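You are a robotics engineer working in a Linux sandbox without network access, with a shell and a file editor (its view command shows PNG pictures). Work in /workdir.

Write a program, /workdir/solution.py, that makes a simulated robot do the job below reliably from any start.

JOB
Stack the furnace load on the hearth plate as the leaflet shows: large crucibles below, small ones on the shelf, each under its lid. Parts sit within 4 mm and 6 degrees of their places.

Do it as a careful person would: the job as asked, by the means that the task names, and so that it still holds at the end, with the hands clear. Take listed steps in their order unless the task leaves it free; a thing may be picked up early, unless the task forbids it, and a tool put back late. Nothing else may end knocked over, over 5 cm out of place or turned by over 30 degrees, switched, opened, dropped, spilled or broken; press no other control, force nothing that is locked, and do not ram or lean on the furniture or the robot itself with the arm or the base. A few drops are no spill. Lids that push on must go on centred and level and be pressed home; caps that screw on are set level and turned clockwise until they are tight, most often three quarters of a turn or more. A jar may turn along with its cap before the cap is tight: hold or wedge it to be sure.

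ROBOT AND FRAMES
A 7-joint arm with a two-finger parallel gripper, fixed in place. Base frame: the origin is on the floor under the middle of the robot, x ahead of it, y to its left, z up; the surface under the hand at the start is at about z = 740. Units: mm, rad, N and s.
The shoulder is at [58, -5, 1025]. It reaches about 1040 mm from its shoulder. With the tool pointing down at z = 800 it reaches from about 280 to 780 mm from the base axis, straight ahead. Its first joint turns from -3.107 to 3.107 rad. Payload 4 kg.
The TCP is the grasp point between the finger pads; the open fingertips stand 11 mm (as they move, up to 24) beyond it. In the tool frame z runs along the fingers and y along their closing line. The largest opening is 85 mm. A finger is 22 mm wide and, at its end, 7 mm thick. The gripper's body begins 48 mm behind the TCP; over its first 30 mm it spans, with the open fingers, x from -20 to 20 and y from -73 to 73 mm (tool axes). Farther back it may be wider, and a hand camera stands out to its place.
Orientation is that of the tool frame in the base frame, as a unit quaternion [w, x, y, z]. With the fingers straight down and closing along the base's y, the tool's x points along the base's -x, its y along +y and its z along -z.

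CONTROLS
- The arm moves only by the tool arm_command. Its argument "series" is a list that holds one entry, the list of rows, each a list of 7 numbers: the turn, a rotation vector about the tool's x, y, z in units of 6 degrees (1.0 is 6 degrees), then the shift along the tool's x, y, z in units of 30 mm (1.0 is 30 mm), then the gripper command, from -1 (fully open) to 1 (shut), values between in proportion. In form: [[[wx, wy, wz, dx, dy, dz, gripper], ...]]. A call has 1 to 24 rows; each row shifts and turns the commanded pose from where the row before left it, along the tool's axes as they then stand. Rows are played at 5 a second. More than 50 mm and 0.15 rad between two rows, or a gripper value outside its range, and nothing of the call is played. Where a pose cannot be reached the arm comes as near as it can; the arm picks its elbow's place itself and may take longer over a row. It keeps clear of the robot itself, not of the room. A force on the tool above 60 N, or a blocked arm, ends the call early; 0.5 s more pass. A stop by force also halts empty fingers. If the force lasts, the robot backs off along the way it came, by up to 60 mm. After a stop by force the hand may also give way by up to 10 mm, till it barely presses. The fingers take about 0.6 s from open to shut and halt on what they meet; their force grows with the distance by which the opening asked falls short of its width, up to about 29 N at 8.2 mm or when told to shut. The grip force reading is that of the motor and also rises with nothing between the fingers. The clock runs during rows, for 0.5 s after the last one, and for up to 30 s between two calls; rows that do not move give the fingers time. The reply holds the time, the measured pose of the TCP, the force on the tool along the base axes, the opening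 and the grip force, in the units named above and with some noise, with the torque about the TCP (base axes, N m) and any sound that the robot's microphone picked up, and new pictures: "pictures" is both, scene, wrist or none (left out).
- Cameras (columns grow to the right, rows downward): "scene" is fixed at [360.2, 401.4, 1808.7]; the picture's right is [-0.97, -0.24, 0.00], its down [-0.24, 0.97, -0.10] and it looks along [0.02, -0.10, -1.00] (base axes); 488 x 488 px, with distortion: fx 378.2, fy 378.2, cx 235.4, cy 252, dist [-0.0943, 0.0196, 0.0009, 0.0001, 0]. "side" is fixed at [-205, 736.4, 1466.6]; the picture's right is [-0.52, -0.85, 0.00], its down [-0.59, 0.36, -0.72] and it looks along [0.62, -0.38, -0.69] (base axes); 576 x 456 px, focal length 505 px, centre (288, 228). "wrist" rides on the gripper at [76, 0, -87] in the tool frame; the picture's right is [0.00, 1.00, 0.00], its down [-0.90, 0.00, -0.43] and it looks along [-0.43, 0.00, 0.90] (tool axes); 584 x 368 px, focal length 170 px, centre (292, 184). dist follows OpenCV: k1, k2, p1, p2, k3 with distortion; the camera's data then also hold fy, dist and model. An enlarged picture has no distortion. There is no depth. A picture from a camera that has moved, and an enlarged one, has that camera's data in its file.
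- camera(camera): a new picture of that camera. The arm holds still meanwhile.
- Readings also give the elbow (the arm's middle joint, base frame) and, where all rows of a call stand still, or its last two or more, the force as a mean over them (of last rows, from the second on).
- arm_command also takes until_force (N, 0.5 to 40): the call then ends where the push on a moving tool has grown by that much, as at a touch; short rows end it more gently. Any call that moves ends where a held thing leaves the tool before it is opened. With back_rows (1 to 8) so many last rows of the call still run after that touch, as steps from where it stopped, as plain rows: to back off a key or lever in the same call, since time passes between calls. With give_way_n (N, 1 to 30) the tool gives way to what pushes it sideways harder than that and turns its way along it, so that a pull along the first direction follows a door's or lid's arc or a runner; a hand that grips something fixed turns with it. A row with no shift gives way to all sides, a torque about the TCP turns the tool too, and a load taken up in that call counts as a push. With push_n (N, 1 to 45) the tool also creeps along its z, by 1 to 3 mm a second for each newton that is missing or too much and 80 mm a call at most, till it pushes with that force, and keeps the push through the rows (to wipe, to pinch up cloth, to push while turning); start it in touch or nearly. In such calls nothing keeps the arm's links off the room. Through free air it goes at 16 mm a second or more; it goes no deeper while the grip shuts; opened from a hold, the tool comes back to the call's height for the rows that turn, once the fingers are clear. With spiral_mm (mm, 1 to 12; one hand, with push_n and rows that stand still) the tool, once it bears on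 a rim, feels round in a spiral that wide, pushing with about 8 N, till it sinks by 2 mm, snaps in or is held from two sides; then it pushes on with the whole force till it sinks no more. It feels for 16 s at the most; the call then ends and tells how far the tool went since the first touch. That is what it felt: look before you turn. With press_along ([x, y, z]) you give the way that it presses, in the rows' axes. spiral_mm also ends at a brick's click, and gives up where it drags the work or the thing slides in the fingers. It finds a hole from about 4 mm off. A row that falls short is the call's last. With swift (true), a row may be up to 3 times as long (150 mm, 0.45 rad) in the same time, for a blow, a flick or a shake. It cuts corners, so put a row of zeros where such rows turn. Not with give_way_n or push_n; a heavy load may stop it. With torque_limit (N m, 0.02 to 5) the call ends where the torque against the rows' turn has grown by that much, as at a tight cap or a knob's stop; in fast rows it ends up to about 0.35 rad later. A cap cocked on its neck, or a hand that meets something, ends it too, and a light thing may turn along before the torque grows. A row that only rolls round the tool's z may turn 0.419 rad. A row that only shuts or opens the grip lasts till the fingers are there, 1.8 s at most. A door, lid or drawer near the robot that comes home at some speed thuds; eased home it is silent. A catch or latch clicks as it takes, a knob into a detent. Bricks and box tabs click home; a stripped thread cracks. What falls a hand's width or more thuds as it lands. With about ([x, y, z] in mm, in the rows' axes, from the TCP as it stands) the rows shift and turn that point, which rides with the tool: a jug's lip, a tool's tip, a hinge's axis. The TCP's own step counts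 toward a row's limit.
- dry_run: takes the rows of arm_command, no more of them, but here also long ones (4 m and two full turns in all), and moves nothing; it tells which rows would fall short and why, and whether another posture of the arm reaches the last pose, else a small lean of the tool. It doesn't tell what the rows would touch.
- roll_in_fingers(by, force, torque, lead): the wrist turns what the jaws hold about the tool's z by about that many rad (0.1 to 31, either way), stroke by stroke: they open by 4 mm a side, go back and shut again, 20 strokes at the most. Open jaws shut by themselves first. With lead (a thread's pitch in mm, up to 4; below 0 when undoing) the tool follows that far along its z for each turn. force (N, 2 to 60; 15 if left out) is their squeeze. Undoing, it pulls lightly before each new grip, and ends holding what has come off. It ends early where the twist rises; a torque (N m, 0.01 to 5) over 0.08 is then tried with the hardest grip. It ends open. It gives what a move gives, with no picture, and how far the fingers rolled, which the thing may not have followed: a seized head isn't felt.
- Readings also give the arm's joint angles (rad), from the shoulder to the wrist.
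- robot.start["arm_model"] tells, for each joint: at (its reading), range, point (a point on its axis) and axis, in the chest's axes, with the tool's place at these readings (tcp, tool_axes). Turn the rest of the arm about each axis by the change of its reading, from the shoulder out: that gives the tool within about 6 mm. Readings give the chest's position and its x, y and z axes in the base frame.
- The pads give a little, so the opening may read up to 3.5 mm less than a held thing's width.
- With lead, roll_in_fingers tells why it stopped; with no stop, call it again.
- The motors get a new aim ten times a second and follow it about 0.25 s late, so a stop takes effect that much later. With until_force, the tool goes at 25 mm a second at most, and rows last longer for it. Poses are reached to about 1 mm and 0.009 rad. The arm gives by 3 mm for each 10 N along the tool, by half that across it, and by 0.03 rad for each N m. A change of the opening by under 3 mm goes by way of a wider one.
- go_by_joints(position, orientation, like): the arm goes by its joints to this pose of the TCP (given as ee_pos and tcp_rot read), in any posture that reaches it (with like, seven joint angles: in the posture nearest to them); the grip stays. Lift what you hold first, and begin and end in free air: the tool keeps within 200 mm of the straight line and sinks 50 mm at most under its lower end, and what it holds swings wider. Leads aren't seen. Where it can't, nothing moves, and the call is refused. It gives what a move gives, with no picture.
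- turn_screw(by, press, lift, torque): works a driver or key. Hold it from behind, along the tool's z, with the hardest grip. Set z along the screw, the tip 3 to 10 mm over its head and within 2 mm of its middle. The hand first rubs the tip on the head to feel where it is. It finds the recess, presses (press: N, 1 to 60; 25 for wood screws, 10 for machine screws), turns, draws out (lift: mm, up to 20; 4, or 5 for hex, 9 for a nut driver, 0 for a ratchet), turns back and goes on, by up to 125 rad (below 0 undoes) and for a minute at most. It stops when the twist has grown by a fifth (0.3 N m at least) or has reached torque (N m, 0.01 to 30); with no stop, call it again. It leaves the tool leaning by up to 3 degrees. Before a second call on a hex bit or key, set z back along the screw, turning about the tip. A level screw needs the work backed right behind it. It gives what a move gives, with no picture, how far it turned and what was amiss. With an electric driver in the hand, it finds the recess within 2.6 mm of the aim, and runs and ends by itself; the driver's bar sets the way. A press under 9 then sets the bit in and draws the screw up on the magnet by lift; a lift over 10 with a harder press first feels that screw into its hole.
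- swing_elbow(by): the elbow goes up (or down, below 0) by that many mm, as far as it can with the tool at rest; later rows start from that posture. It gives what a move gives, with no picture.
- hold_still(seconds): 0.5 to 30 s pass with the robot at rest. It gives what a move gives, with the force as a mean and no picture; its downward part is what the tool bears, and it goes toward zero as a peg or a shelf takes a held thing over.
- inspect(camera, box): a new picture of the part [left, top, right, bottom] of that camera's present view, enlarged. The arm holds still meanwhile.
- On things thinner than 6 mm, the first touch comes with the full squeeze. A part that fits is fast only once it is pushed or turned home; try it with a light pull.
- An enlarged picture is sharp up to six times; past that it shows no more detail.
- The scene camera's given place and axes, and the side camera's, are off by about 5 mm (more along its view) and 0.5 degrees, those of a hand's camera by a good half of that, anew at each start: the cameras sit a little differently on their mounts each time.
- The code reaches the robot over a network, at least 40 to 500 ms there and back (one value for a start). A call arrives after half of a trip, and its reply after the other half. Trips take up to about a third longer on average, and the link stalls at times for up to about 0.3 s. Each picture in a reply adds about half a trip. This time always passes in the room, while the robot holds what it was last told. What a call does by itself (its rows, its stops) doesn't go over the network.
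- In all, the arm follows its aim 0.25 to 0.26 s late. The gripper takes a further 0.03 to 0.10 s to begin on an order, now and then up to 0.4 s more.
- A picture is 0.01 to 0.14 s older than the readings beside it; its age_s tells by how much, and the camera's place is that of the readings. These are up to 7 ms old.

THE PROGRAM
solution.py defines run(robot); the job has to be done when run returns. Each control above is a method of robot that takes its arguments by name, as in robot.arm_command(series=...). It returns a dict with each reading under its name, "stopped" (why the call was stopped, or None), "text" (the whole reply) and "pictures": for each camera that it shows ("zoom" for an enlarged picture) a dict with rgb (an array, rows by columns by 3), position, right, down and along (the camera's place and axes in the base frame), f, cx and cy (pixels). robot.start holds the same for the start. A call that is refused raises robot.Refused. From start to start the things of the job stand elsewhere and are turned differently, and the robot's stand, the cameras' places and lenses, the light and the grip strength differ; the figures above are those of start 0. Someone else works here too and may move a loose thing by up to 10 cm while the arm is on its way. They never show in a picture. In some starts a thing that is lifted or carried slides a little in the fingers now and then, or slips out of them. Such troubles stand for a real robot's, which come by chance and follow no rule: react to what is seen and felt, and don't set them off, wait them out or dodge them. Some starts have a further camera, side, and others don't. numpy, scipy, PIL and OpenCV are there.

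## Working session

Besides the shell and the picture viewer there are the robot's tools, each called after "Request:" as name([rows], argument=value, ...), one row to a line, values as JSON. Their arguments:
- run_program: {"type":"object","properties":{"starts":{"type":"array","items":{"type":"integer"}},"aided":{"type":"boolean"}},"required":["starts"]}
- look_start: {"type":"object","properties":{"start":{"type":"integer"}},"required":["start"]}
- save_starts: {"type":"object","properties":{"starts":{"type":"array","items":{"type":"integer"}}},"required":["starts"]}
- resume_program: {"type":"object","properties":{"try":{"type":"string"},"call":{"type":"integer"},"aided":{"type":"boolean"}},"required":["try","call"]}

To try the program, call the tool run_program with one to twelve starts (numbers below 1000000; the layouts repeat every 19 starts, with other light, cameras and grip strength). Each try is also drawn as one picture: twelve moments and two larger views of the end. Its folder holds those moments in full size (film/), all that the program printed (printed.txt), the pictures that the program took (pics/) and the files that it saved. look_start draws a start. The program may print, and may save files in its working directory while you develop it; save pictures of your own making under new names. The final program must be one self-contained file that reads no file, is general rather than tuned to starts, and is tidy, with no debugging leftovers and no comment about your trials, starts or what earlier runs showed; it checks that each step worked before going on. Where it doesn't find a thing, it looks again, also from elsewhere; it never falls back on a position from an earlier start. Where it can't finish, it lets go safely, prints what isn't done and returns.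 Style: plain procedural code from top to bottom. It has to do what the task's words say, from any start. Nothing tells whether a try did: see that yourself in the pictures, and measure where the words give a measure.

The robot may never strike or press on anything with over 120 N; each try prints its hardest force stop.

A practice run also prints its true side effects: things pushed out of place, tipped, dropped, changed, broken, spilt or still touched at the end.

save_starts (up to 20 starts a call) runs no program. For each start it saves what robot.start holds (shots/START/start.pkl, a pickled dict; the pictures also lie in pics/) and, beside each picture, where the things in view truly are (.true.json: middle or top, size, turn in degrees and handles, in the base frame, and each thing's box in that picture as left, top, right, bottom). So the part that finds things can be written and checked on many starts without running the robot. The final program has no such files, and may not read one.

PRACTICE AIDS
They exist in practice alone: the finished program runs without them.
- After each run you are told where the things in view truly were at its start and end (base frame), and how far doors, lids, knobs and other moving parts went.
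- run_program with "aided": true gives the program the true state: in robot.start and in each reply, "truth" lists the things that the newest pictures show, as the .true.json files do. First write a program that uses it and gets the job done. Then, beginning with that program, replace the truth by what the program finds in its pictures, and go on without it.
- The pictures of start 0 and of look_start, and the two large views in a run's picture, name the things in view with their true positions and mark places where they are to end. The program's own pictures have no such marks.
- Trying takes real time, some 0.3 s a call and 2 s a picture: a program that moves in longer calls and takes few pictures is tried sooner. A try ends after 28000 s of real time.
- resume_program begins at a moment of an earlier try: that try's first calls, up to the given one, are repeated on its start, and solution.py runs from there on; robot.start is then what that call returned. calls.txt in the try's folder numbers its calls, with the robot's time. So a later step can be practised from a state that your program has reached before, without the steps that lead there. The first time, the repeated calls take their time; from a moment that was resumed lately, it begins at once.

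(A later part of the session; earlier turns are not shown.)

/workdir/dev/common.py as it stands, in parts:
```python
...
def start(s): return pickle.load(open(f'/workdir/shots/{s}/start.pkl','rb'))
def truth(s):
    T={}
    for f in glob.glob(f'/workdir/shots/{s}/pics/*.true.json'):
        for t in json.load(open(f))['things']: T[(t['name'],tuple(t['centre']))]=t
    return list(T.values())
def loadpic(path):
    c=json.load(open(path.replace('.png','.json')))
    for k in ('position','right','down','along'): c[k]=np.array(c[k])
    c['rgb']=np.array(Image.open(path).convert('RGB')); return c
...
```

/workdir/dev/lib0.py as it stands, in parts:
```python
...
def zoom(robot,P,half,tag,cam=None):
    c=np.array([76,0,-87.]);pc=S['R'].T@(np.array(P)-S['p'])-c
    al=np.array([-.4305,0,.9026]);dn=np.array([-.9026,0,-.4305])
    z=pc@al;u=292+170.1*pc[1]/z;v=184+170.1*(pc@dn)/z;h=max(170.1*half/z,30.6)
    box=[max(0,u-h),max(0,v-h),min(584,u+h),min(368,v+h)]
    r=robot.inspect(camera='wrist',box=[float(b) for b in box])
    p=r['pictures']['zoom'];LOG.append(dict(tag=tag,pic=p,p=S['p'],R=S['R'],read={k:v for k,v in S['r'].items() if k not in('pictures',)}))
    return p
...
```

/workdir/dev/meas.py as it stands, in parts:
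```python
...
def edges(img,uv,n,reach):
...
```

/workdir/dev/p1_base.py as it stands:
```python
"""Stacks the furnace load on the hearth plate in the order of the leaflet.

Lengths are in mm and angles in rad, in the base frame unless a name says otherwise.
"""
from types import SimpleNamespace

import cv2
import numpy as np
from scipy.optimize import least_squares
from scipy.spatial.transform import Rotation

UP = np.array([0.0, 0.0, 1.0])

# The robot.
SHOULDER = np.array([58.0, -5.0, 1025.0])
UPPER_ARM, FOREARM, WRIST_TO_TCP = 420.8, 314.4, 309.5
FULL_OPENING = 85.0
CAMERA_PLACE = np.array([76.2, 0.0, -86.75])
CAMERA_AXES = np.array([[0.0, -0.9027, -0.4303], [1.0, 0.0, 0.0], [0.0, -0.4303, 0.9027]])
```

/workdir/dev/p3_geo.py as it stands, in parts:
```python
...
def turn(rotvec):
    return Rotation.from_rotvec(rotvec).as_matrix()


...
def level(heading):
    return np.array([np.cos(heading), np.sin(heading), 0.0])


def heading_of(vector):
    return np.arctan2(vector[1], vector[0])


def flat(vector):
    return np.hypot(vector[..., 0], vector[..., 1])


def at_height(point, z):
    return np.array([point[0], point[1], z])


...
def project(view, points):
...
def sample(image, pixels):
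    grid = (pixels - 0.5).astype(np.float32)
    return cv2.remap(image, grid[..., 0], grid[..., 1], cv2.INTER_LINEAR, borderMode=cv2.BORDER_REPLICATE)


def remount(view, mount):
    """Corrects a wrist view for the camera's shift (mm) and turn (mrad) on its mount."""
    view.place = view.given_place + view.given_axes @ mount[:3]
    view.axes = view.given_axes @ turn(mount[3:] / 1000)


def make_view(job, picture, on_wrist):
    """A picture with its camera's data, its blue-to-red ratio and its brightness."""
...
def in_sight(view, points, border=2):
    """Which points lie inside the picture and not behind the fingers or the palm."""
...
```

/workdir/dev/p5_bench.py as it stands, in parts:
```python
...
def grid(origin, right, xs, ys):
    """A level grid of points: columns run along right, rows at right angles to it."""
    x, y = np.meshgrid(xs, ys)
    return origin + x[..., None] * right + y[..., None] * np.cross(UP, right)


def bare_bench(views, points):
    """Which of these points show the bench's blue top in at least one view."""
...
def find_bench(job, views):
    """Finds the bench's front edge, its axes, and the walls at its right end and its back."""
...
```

View /workdir/pics/a.png

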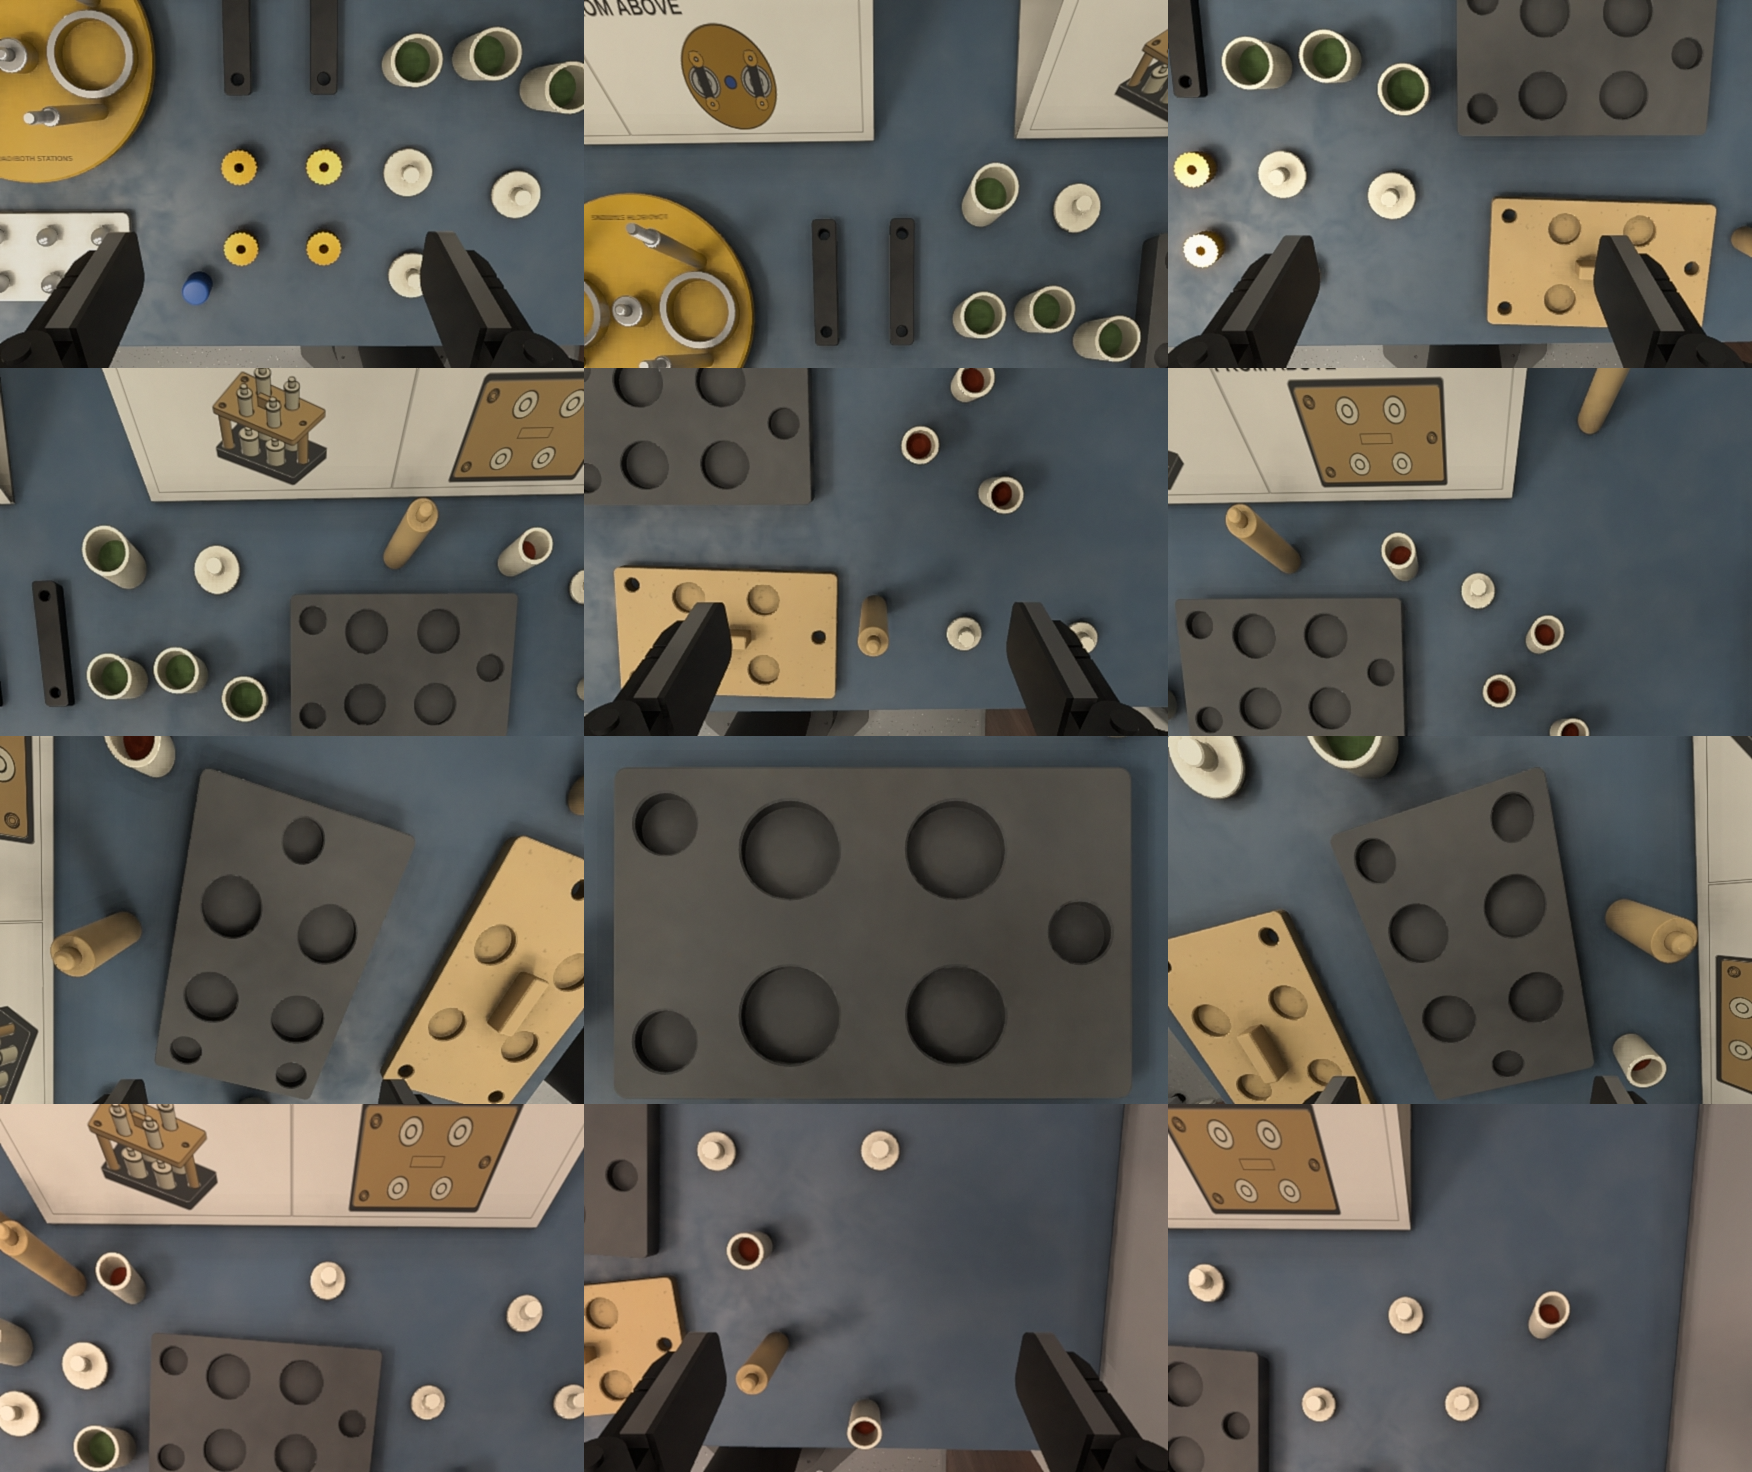

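```bash
cd /workdir/dev; cat > p2_parts.py <<'EOF'
# Round parts. Each piece is a convex outline of (radius, height) corners from the foot up;
# bore is the edge of a crucible's mouth, and grip the height at which the fingertips end.
KNOB = [(6.3, 9.0), (6.8, 19.0), (5.8, 20.0)]
SHAPES = {
    "large crucible": SimpleNamespace(
        pieces=[[(17.0, 0.0), (18.0, 1.2), (19.15, 39.2), (18.5, 40.0)]], bore=(16.2, 39.4), tan=False,
        radius=19.15, height=40.0, width=38.0, grip=15.0, count=4),
    "large lid": SimpleNamespace(
        pieces=[[(20.2, 5.0), (20.2, 7.3), (19.4, 8.0), (7.0, 9.0)], KNOB], bore=None, tan=False,
        radius=20.2, height=20.0, width=13.4, grip=10.5, count=4),
    "prop": SimpleNamespace(
        pieces=[[(10.0, 0.0), (11.0, 1.0), (11.0, 73.2), (10.2, 74.0)], [(5.0, 74.0), (5.0, 82.3), (3.3, 84.0)]],
        bore=None, tan=True, radius=11.0, height=84.0, width=22.0, grip=42.0, count=3),
    "small crucible": SimpleNamespace(
        pieces=[[(11.6, 0.0), (12.6, 1.2), (13.75, 35.2), (13.1, 36.0)]], bore=(11.0, 35.4), tan=False,
        radius=13.75, height=36.0, width=27.0, grip=13.0, count=4),
    "small lid": SimpleNamespace(
        pieces=[[(14.9, 5.0), (14.9, 7.3), (14.1, 8.0), (7.0, 9.0)], KNOB], bore=None, tan=False,
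        radius=14.9, height=20.0, width=13.4, grip=10.5, count=4),
    "hearth plate": SimpleNamespace(
        half=(100.0, 64.0), top=20.0, well=19.1, hole=12.1, tan=False, radius=119.0, height=20.0, count=1),
    "shelf": SimpleNamespace(
        half=(95.0, 57.0), top=12.0, well=13.9, hole=6.3, tan=True, radius=111.0, height=28.0,
        width=12.0, grip=13.5, count=1),
}
PLATES = ("hearth plate", "shelf")
WELLS = [(-32.0, 32.0), (32.0, 32.0), (-32.0, -32.0), (32.0, -32.0)]
POSTS = [(-80.0, 42.0), (80.0, 0.0), (-80.0, -42.0)]
HANDLE_HALF = (20.0, 6.0)
LEAFLET_SLOPE, LEAFLET_HEIGHT = np.radians(58.0), 260.0

EOF
cat > p6_see.py <<'EOF'
# ---------------------------------------------------------------- outlines

def make_part(kind, foot, heading=0.0):
    """A part's pose is the middle of its underside and its axes; seat tells where it is stacked."""
    return SimpleNamespace(kind=kind, shape=SHAPES[kind], foot=np.array(foot, float), axes=turn(heading * UP), seat=None)


def on_part(part, points):
    return part.foot + np.asarray(points, float) @ part.axes.T


def ring(x, y, z, radius, angles):
    out = np.column_stack([np.cos(angles), np.sin(angles), 0 * angles])
    return np.array([x, y, z]) + radius * out, np.cross(UP, out)


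def stroke(a, b, count):
    a, b = np.array(a, float), np.array(b, float)
    return a + np.linspace(0.08, 0.92, count)[:, None] * (b - a), np.tile((b - a) / np.linalg.norm(b - a), (count, 1))


def round_outline(shape, eye):
    """The edges at which a round part stands against what lies behind it, seen from eye (part's frame)."""
    angles = np.radians(np.arange(0, 360, 6.0))
    facing = heading_of(eye)
    curves = []
    for piece in shape.pieces:
        corners = np.array([(0, piece[0][1]), *piece, (0, piece[-1][1])])
        along = np.diff(corners, axis=0)
        limits = [(r * dz - dr * (z - eye[2])) * np.ones(1) for (r, z), (dr, dz) in zip(corners, along)]
        lit = [dz * flat(eye) * np.cos(angles) > limit for (dr, dz), limit in zip(along, limits)]
        for i, (r, z) in enumerate(piece):
            if z > 0:
                curves.append(ring(0, 0, z, r, facing + angles[lit[i] != lit[i + 1]]))
            rise = along[i + 1][1]
            if rise > 5 and abs(limits[i + 1][0]) < rise * flat(eye):
                for side in np.array([-1, 1]) * np.arccos(limits[i + 1][0] / (rise * flat(eye))):
                    out = level(facing + side)
                    curves.append(stroke(r * out + z * UP, piece[i + 1][0] * out + piece[i + 1][1] * UP, int(rise / 3)))
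    if shape.bore:
        r, z = shape.bore
        curves.append(ring(0, 0, z, r, facing + angles[flat(eye) * np.cos(angles) > -0.15 * (eye[2] - z)]))
    return curves


def plate_outline(shape):
    """The upper edges of a plate's sides, wells and holes."""
    (a, b), z = shape.half, shape.top - 0.8
    curves = [ring(x, y, z, shape.well, np.radians(np.arange(0, 360, 10.0))) for x, y in WELLS]
    curves += [ring(x, y, z, shape.hole, np.radians(np.arange(0, 360, 12.0))) for x, y in POSTS]
    curves += [stroke((-a, y, z), (a, y, z), 36) for y in (-b, b)]
    return curves + [stroke((x, -b, z), (x, b, z), 24) for x in (-a, a)]


def box_distance(points, half, z0, z1):
    out = np.stack([abs(points[..., 0]) - half[0], abs(points[..., 1]) - half[1],
                    abs(points[..., 2] - (z0 + z1) / 2) - (z1 - z0) / 2], -1)
    return np.linalg.norm(np.maximum(out, 0), axis=-1) + np.minimum(out.max(-1), 0)


def part_distance(part, points):
    """How far points lie outside a part; below 0 inside."""
    local, shape = (points - part.foot) @ part.axes, part.shape
    if part.kind in PLATES:
        return np.minimum(box_distance(local, shape.half, 0, shape.top),
                          box_distance(local, HANDLE_HALF, 0, shape.height))
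    local = np.stack([flat(local), 0 * local[..., 0], local[..., 2]], -1)
    return np.min([box_distance(local, (max(r for r, _ in piece), 1e3), piece[0][1], piece[-1][1])
                   for piece in shape.pieces], 0)


def outline(view, part, others=()):
    """The part's outline points that this view shows, and their directions, in the part's frame."""
    eye = (view.place - part.foot) @ part.axes
    curves = plate_outline(part.shape) if part.kind in PLATES else round_outline(part.shape, eye)
    local, tangents = (np.concatenate(c) for c in zip(*curves))
    points = on_part(part, local)
    seen = in_sight(view, points, 4)
    rays = view.place - points
    rays /= np.linalg.norm(rays, axis=1)[:, None]
    trail = points[:, None] + rays[:, None] * np.arange(2.0, 130.0, 2.5)[:, None]
    if not getattr(part.shape, "bore", None):
        seen &= part_distance(part, trail).min(1) > -1.0
    for other in others:
        if other is not part and flat(other.foot - part.foot) < other.shape.radius + part.shape.radius + 100:
            seen &= part_distance(other, trail).min(1) > (0.0 if other.kind in PLATES else 1.5)
    return local[seen], tangents[seen]


# ---------------------------------------------------------------- fitting outlines to pictures

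def edge_normals(view, points, tangents):
    """Where points fall in the picture, the direction across their edge, and the pixels per mm there."""
    pixels = project(view, points)
    along = project(view, points + 0.1 * tangents) - pixels
    normals = along[..., ::-1] * (1, -1) / (np.linalg.norm(along, axis=-1, keepdims=True) + 1e-9)
    return pixels, normals, view.f / ((points - view.place) @ view.axes[:, 2])


def match_edges(view, points, tangents, reach):
    """Finds the strongest edge across each point within reach (mm)."""
    pixels, normals, scale = edge_normals(view, points, tangents)
    span = max(2.0, np.ceil(reach * np.median(scale)))
    steps = np.arange(-span - 1, span + 1.1, 0.5)
    line = pixels[:, None] + steps[:, None] * normals[:, None]
    colours = np.mean([sample(view.rgb, line + k * (normals[:, ::-1] * (1, -1))[:, None]) for k in (-1.5, 0, 1.5)], 0)
    slope = np.linalg.norm(colours[:, 2:] - colours[:, :-2], axis=2)
    best = 1 + (slope * np.exp(-0.5 * (steps[1:-1] / span) ** 2))[:, 1:-1].argmax(1)
    before, peak, after = (slope[np.arange(len(best)), best + k] for k in (-1, 0, 1))
    shift = steps[best + 1] + np.clip(0.25 * (before - after) / np.minimum(before - 2 * peak + after, -1e-6), -0.5, 0.5)
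    sharp = peak > 1.5 + 0.025 * colours.mean((1, 2))
    return SimpleNamespace(pixels=pixels + shift[:, None] * normals, normals=normals, scale=scale, sharp=sharp)


def edge_gaps(view, points, match):
    return (((project(view, points) - match.pixels) * match.normals).sum(1) / match.scale)[match.sharp]


def soften(gaps, scale):
    """Residuals in which stray edges count for little."""
    return np.sign(gaps) * np.sqrt(np.log1p((gaps / scale) ** 2)) * scale / 0.3


def shifted(part, change, frame):
    """The part shifted (mm) and turned about its middle (rad) along the axes of frame."""
    middle = on_part(part, [0, 0, part.shape.height / 2])
    rotation = turn(frame @ change[3:])
    return SimpleNamespace(**{**vars(part), "foot": middle + frame @ change[:3] + rotation @ (part.foot - middle),
                              "axes": rotation @ part.axes})


def search_pose(view, part, spans, frame=np.eye(3), others=()):
    """The pose on a coarse grid, up to spans away, at which the outline lies best on edges."""
    local, tangents = outline(view, part, others)
    if len(local) < 15:
        return part
    size = np.ptp(local, axis=0).max() / 2
    pitch = max(0.8, max(spans[:3]) / 9)
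    counts = np.ceil(np.array(spans) * [1, 1, 1, size, size, size] / pitch).astype(int)
    axes = np.meshgrid(*[np.linspace(-s, s, 2 * n + 1) for s, n in zip(spans, counts)])
    changes = np.stack(axes, -1).reshape(-1, 6)[:30000]
    middle = on_part(part, [0, 0, part.shape.height / 2])
    points = on_part(part, local[::2])
    _, normals, scale = edge_normals(view, points, tangents[::2] @ part.axes.T)
    turns = Rotation.from_rotvec(changes[:, 3:] @ frame.T).as_matrix()
    pixels = project(view, (points - middle) @ turns.transpose(0, 2, 1) + (middle + changes[:, :3] @ frame.T)[:, None])
    across = max(1.0, 0.6 * pitch * np.median(scale))
    tones = np.log(cv2.GaussianBlur(view.rgb, (0, 0), across / 2) + 20)
    steps = np.linalg.norm(sample(tones, pixels + across * normals) - sample(tones, pixels - across * normals), axis=2)
    scores = (steps / (steps + 0.25)).mean(1)
    return shifted(part, changes[scores.argmax()], frame)


def fit_pose(view, part, slack, frame=np.eye(3), others=(), reaches=(2.0, 1.2, 0.7)):
    """Fits a part's outline to a picture; slack tells how free each shift and turn is (0: not at all).

    Returns the fitted part and the share of its visible outline that lies on edges.
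    """
    slack = np.array(slack, float)
    free = np.flatnonzero(slack)
    change = np.zeros(6)
    for reach in reaches:
        posed = shifted(part, change, frame)
        local, tangents = outline(view, posed, others)
        if len(local) < 20:
            return part, 0.0
        match = match_edges(view, on_part(posed, local), tangents @ posed.axes.T, reach)

        def gaps(units):
            change[free] = units * slack[free]
            return edge_gaps(view, on_part(shifted(part, change, frame), local), match)

        best = least_squares(lambda units: np.r_[soften(gaps(units), reach / 4), units],
                             change[free] / slack[free], max_nfev=20).x
        close = abs(gaps(best)) < 0.25 + 0.6 / np.median(match.scale)
    return shifted(part, change, frame), close.sum() / len(local)


def calibrate(job, views):
    """Fits the wrist camera's mounting, the bench's height and the hearth plate's pose to many views at once."""
    hearth = job.hearth
    slack = np.array([2.5, 2.5, 2.5, 4, 4, 4, 10, 10, 3, 0.1])
    units = np.r_[job.mount / slack[:6], np.zeros(4)]

    def apply(units):
        values = units * slack
        for view in views:
            remount(view, values[:6])
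        return shifted(hearth, np.r_[values[6:9], 0, 0, values[9]], np.eye(3))

    guesses = [search_pose(view, hearth, (9, 9, 0, 0, 0, 0.025), others=job.parts) for view in views]
    guesses = [fit_pose(view, guess, (5, 5, 5, 0, 0, 0.05), others=job.parts)[0] for view, guess in zip(views, guesses)]
    for reach in (1.5, 1.5, 1.0, 0.7):
        found = []
        for view, guess in zip(views, guesses):
            local, tangents = outline(view, guess, job.parts)
            if len(local) > 40:
                found.append((view, local, match_edges(view, on_part(guess, local), tangents @ guess.axes.T, reach)))

        def gaps(units):
            posed = apply(units)
            return np.concatenate([edge_gaps(view, on_part(posed, local), match) for view, local, match in found])

        softness = 5.0 if guesses[0] is not guesses[-1] else reach / 4
        units = least_squares(lambda u: np.r_[soften(gaps(u), softness), u], units, max_nfev=30).x
        guesses = [apply(units)] * len(views)
    job.mount = units[:6] * slack[:6]
    hearth.foot, hearth.axes = guesses[0].foot, guesses[0].axes
    job.table = hearth.foot[2]
    return float(np.median(abs(gaps(units))))


# ---------------------------------------------------------------- finding the parts

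def ramp(values, low, high):
    return np.clip((values - low) / (high - low), 0, 1)


def top_view(job, view, middle, half, z):
    """The picture spread on a level plane in 1 mm cells, with its colours told against the bench's."""
    points = grid(at_height(middle, z), job.right, np.arange(-half[0], half[0], 1.0), np.arange(-half[1], half[1], 1.0))
    pixels = project(view, points)
    blue, light = sample(view.blue, pixels) - job.bench_blue, sample(view.light, pixels) / job.bench_light
    coarse = in_sight(view, points[::4, ::4]).astype(np.uint8)
    seen = cv2.resize(cv2.erode(coarse, np.ones((3, 3), np.uint8)), blue.shape[::-1], interpolation=cv2.INTER_NEAREST)
    tan = ramp(-blue, 0.48, 0.58) * ramp(blue, -1.15, -1.0) * ramp(light, 0.5, 0.7)
    pale = ramp(-blue, 0.13, 0.22) * ramp(blue, -0.62, -0.52)
    return SimpleNamespace(points=points, seen=seen.astype(np.float32), blue=blue, light=light, tan=tan, pale=pale,
                           white=pale * ramp(light, 0.7, 1.0))


def round_scores(job, view, top, kind):
    """For the cells where it is worth trying, how much the picture looks like that part standing there."""
    shape = SHAPES[kind]
    origin = top.points[0, 0]
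    to_cells = np.column_stack([job.right, job.ahead, UP])
    eye = (view.place - origin) @ to_cells
    (r0, z0), (r1, z1) = shape.pieces[0][1], max(shape.pieces[0], key=lambda corner: (corner[0], corner[1]))
    rows, columns = np.mgrid[0:top.seen.shape[0]:2, 0:top.seen.shape[1]:2]
    feet = np.column_stack([columns.ravel(), rows.ravel()]).astype(float)
    material = top.tan if shape.tan else top.white

    def read(image, feet, z, offsets):
        cells = eye[:2] + (feet[:, None] + offsets - eye[:2]) * (eye[2] / (eye[2] - np.reshape(z, (-1, 1))))
        return cv2.remap(image, *cells.astype(np.float32).transpose(2, 0, 1), cv2.INTER_LINEAR)

    spokes = np.column_stack([np.cos(np.arange(24) * np.pi / 12), np.sin(np.arange(24) * np.pi / 12)])
    hopeful = [read(material * top.seen, part, z1, (r1 - 1.5) * spokes[::4]).mean(1) > 0.6
               for part in np.array_split(feet, len(feet) // 30000 + 1)]
    feet = feet[np.concatenate(hopeful)][:30000]
    if not len(feet):
        return feet, np.zeros(0)
    s0, s1 = eye[2] / (eye[2] - z0), eye[2] / (eye[2] - z1)
    away = feet - eye[:2]
    upper = (away @ spokes.T * (s1 - s0) + r1 * s1 - r0 * s0 > 0)[..., None]
    edge = np.where(upper, (eye[:2] + away * s1)[:, None] + r1 * s1 * spokes, (eye[:2] + away * s0)[:, None] + r0 * s0 * spokes)
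    inner, outer = (edge + 0.5 + d * spokes for d in (-1.8, 2.2))
    differs = np.maximum(1 - sample(material, outer), ramp(sample(top.light, inner) / sample(top.light, outer), 1.3, 1.7))
    seen = sample(top.seen, outer) * (outer > 0).all(-1) * (outer < top.seen.shape[::-1]).all(-1)
    scores = (sample(material, inner) * differs * seen).sum(1) / np.maximum(seen.sum(1), 19)
    rim = np.median(read(top.light, feet, z1, (r1 - 1.5) * spokes), axis=1)
    if shape.bore:
        mouth = read(top.light, feet, z1, 0.6 * shape.bore[0] * spokes)
        scores *= ramp(rim / np.percentile(mouth, 70, axis=1), 1.1, 1.25) * ramp(rim, 1.2, 1.5)
    elif shape.tan:
        shaft = read(material, feet, np.linspace(5, z1, 12), np.zeros((12, 2)))
        scores *= ramp(shaft.mean(1), 0.6, 0.9)
    else:
        face = np.concatenate([share * r1 * spokes[::2] for share in (0.1, 0.3, 0.5, 0.7)])
        scores *= ramp(np.percentile(read(top.light, feet, z1, face), 5, axis=1) / rim, 0.45, 0.6) * ramp(rim, 1.3, 1.6)
        scores *= ramp(read(material, feet, z1, face).mean(1), 0.7, 0.9)
    return origin + feet @ to_cells[:, :2].T, scores


def spot_round_parts(job, view, middle, half, z):
    """The round parts that one view shows standing at height z, as (score, part), the best first."""
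    top = top_view(job, view, middle, half, z)
    spotted = []
    for kind in SHAPES:
        if kind in PLATES:
            continue
        feet, scores = round_scores(job, view, top, kind)
        while len(scores) and scores.max() > 0.45:
            best = scores.argmax()
            near = flat(feet - feet[best]) < 2.9
            foot = np.average(feet[near], axis=0, weights=scores[near] ** 8)
            if fixture_distance(job, foot + 10 * UP) > 5:
                spotted.append((scores[best], make_part(kind, foot)))
            scores = np.where(flat(feet - foot) < 20, 0, scores)
    return sorted(spotted, key=lambda item: -item[0])


def spot_plate(job, views, kind):
    """Finds a plate lying on the bench by its colour and size, and tells its ends apart by their holes."""
    shape = SHAPES[kind]
    middle = (job.wall - 520) * job.right + (job.front + 230) * job.ahead
    tops = [top_view(job, view, middle, (520, 260), job.table + shape.top) for view in views]
    fitting = sum(top.seen * (top.tan if shape.tan else top.pale * ramp(-top.light, -1.6, -1.3)) for top in tops)
    likeness = (fitting / np.maximum(sum(top.seen for top in tops), 1))[::4, ::4].astype(np.float32)
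    cells = grid(np.zeros(3), level(0.0), *[np.arange(-132.0, 133.0, 4.0)] * 2)
    best = (0.0, None, None)
    for angle in np.radians(np.arange(0, 180, 2.0)):
        beyond = (abs(cells @ turn(angle * UP))[..., :2] - shape.half).max(-1)
        inside, band = beyond < 0, (beyond > 2) & (beyond < 12)
        scores = cv2.filter2D(likeness, -1, inside / inside.sum() - band / band.sum(), borderType=cv2.BORDER_CONSTANT)
        if scores.max() > best[0]:
            best = (scores.max(), angle, tops[0].points[::4, ::4].reshape(-1, 3)[scores.argmax()])
    if best[0] < 0.5:
        return None
    fits = []
    for heading in heading_of(job.right) + best[1] + np.array([0, np.pi]):
        plate = make_part(kind, at_height(best[2], job.table), heading)
        view = max(views, key=lambda v: len(outline(v, plate)[0]))
        fits.append(fit_pose(view, search_pose(view, plate, (8, 8, 0, 0, 0, 0.04)), (5, 5, 0, 0, 0, 0.05)))
    plate, support = max(fits, key=lambda fit: fit[1])
    return plate if support > 0.5 else None


def find_leaflets(job, views):
    """The leaflets on their stands, each as (left, right, foot) along the bench's axes."""
    across, depth = np.arange(job.wall - 1400, job.wall, 3.0), np.arange(job.front + 280, job.back - 20, 3.0)
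    covered = 1 - bare_bench(views, grid(job.table * UP, job.right, across, depth))
    covered = cv2.morphologyEx(covered, cv2.MORPH_OPEN, np.ones((41, 85), np.uint8), borderValue=0)
    count, labels, stats, _ = cv2.connectedComponentsWithStats(covered)
    job.leaflets = []
    for label in range(1, count):
        columns = np.flatnonzero((labels == label).any(0))
        foot = np.median((labels[:, columns] == label).argmax(0)[-100:])
        job.leaflets.append((across[columns[0]], across[columns[-1]], depth[int(foot)]))


def fixture_distance(job, points):
    """How far points are from the walls and the leaflets."""
    u, v, z = points @ job.right, points @ job.ahead, points[..., 2] - job.table
    distance = np.minimum(job.wall - u, job.back - v)
    for left, right, foot in job.leaflets:
        off_face = np.maximum(z * np.cos(LEAFLET_SLOPE) - (v - foot) * np.sin(LEAFLET_SLOPE), z - LEAFLET_HEIGHT)
        beside = np.maximum(left - u, u - right)
        distance = np.minimum(distance, np.hypot(np.maximum(off_face, 0), np.maximum(beside, 0))
                              + np.minimum(np.maximum(off_face, beside), 0))
    return distance


def learn_bench_colour(job, views):
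    points = grid(job.table * UP, job.right, np.arange(job.wall - 900, job.wall, 4.0), job.front + np.arange(0, 400, 4.0))
    bare = bare_bench(views, points) > 0
    colours = [(sample(view.blue, project(view, points))[mask], sample(view.light, project(view, points))[mask])
               for view in views for mask in [bare & in_sight(view, points)]]
    job.bench_blue, job.bench_light = (float(np.median(np.concatenate(c))) for c in zip(*colours))


EOF
cat > t3.py <<'EOF'
import sys,glob,time,json
exec(''.join(open(f).read() for f in ('p1_base.py','p2_parts.py','p3_geo.py','p4_move.py','p5_bench.py','p6_see.py')))
import common
np.set_printoptions(precision=2,suppress=True,linewidth=160)
NAME={'shelf prop':'prop','large crucible lid':'large lid','small crucible lid':'small lid','furnace shelf':'shelf'}
for s in map(int,sys.argv[1:]):
    st=common.start(s);T=common.truth(s)
    job=SimpleNamespace(mount=np.zeros(6),table=740.0,opening=85,parts=[])
    first=[make_view(job,p,k=='wrist') for k,p in st['pictures'].items()]
    views=[make_view(job,common.loadpic(f),True) for f in sorted(glob.glob(f'../runs/005_start{s}/pics/*zoom.png'))]
    t=time.time()
    wide=[v for v in first if v.on_wrist]
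    find_bench(job,first[:2]);learn_bench_colour(job,views[:6]);find_leaflets(job,views[:6]+first[:2])
    print('start',s,'colour',round(job.bench_blue,2),round(job.bench_light),'leaflets',np.array(job.leaflets)-[job.wall,job.wall,job.front],round(time.time()-t,1))
    for kind in PLATES:
        p=spot_plate(job,views[:6],kind);tr=[x for x in T if NAME.get(x['name'],x['name'])==kind][0]
        print('  ',kind,None if p is None else (p.foot[:2]-tr['centre'][:2],round(np.degrees(heading_of(p.axes[:,0]))-tr['yaw'],1)),round(time.time()-t,1))
        job.parts.append(p)
    job.hearth=job.parts[0];tr=[x for x in T if x['name']=='hearth plate'][0]
    r=calibrate(job,views)
    print('   calib',round(r,3),job.mount,job.hearth.foot-tr['centre']+[0,0,10],round(np.degrees(heading_of(job.hearth.axes[:,0]))-tr['yaw'],1),round(time.time()-t,1))
    G=[]
    for i,v in enumerate(views[:6]):
        for sc,p in spot_round_parts(job,v,(job.wall-520)*job.right+(job.front+300)*job.ahead,(560,360),job.table):
            g=[g for g in G if g[0].kind==p.kind and flat(g[0].foot-p.foot)<8]
            if g: g[0][1].append(round(float(sc),2))
            else: G.append((p,[round(float(sc),2)]))
    for kind in list(SHAPES)[:5]:
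        out=[]
        for p,sc in G:
            if p.kind==kind:
                d=min([flat(p.foot-x['centre']) for x in T if NAME.get(x['name'],x['name'])==kind])
                out.append(f"{sc}"+(f"e{d:.1f}" if d<8 else f"?({p.foot@job.right-job.wall:.0f},{p.foot@job.ahead-job.front:.0f})"))
        print('  ',kind,len(out),' '.join(out))
    print(round(time.time()-t,1))
EOF
python3 t3.py 9 5 1
```

```text
start 9 colour 0.14 84 leaflets [[-1400.  -797.   412.]
 [ -674.  -245.   412.]] 0.5
   hearth plate (array([-5.42, -1.9 ]), np.float64(0.6)) 1.3
   shelf None 1.9Traceback (most recent call last):
  File "/workdir/dev/t3.py", line 20, in <module>
    r=calibrate(job,views)
  File "<string>", line 465, in calibrate
  File "<string>", line 408, in search_pose
  File "<string>", line 359, in outline
AttributeError: 'NoneType' object has no attribute 'foot'
```

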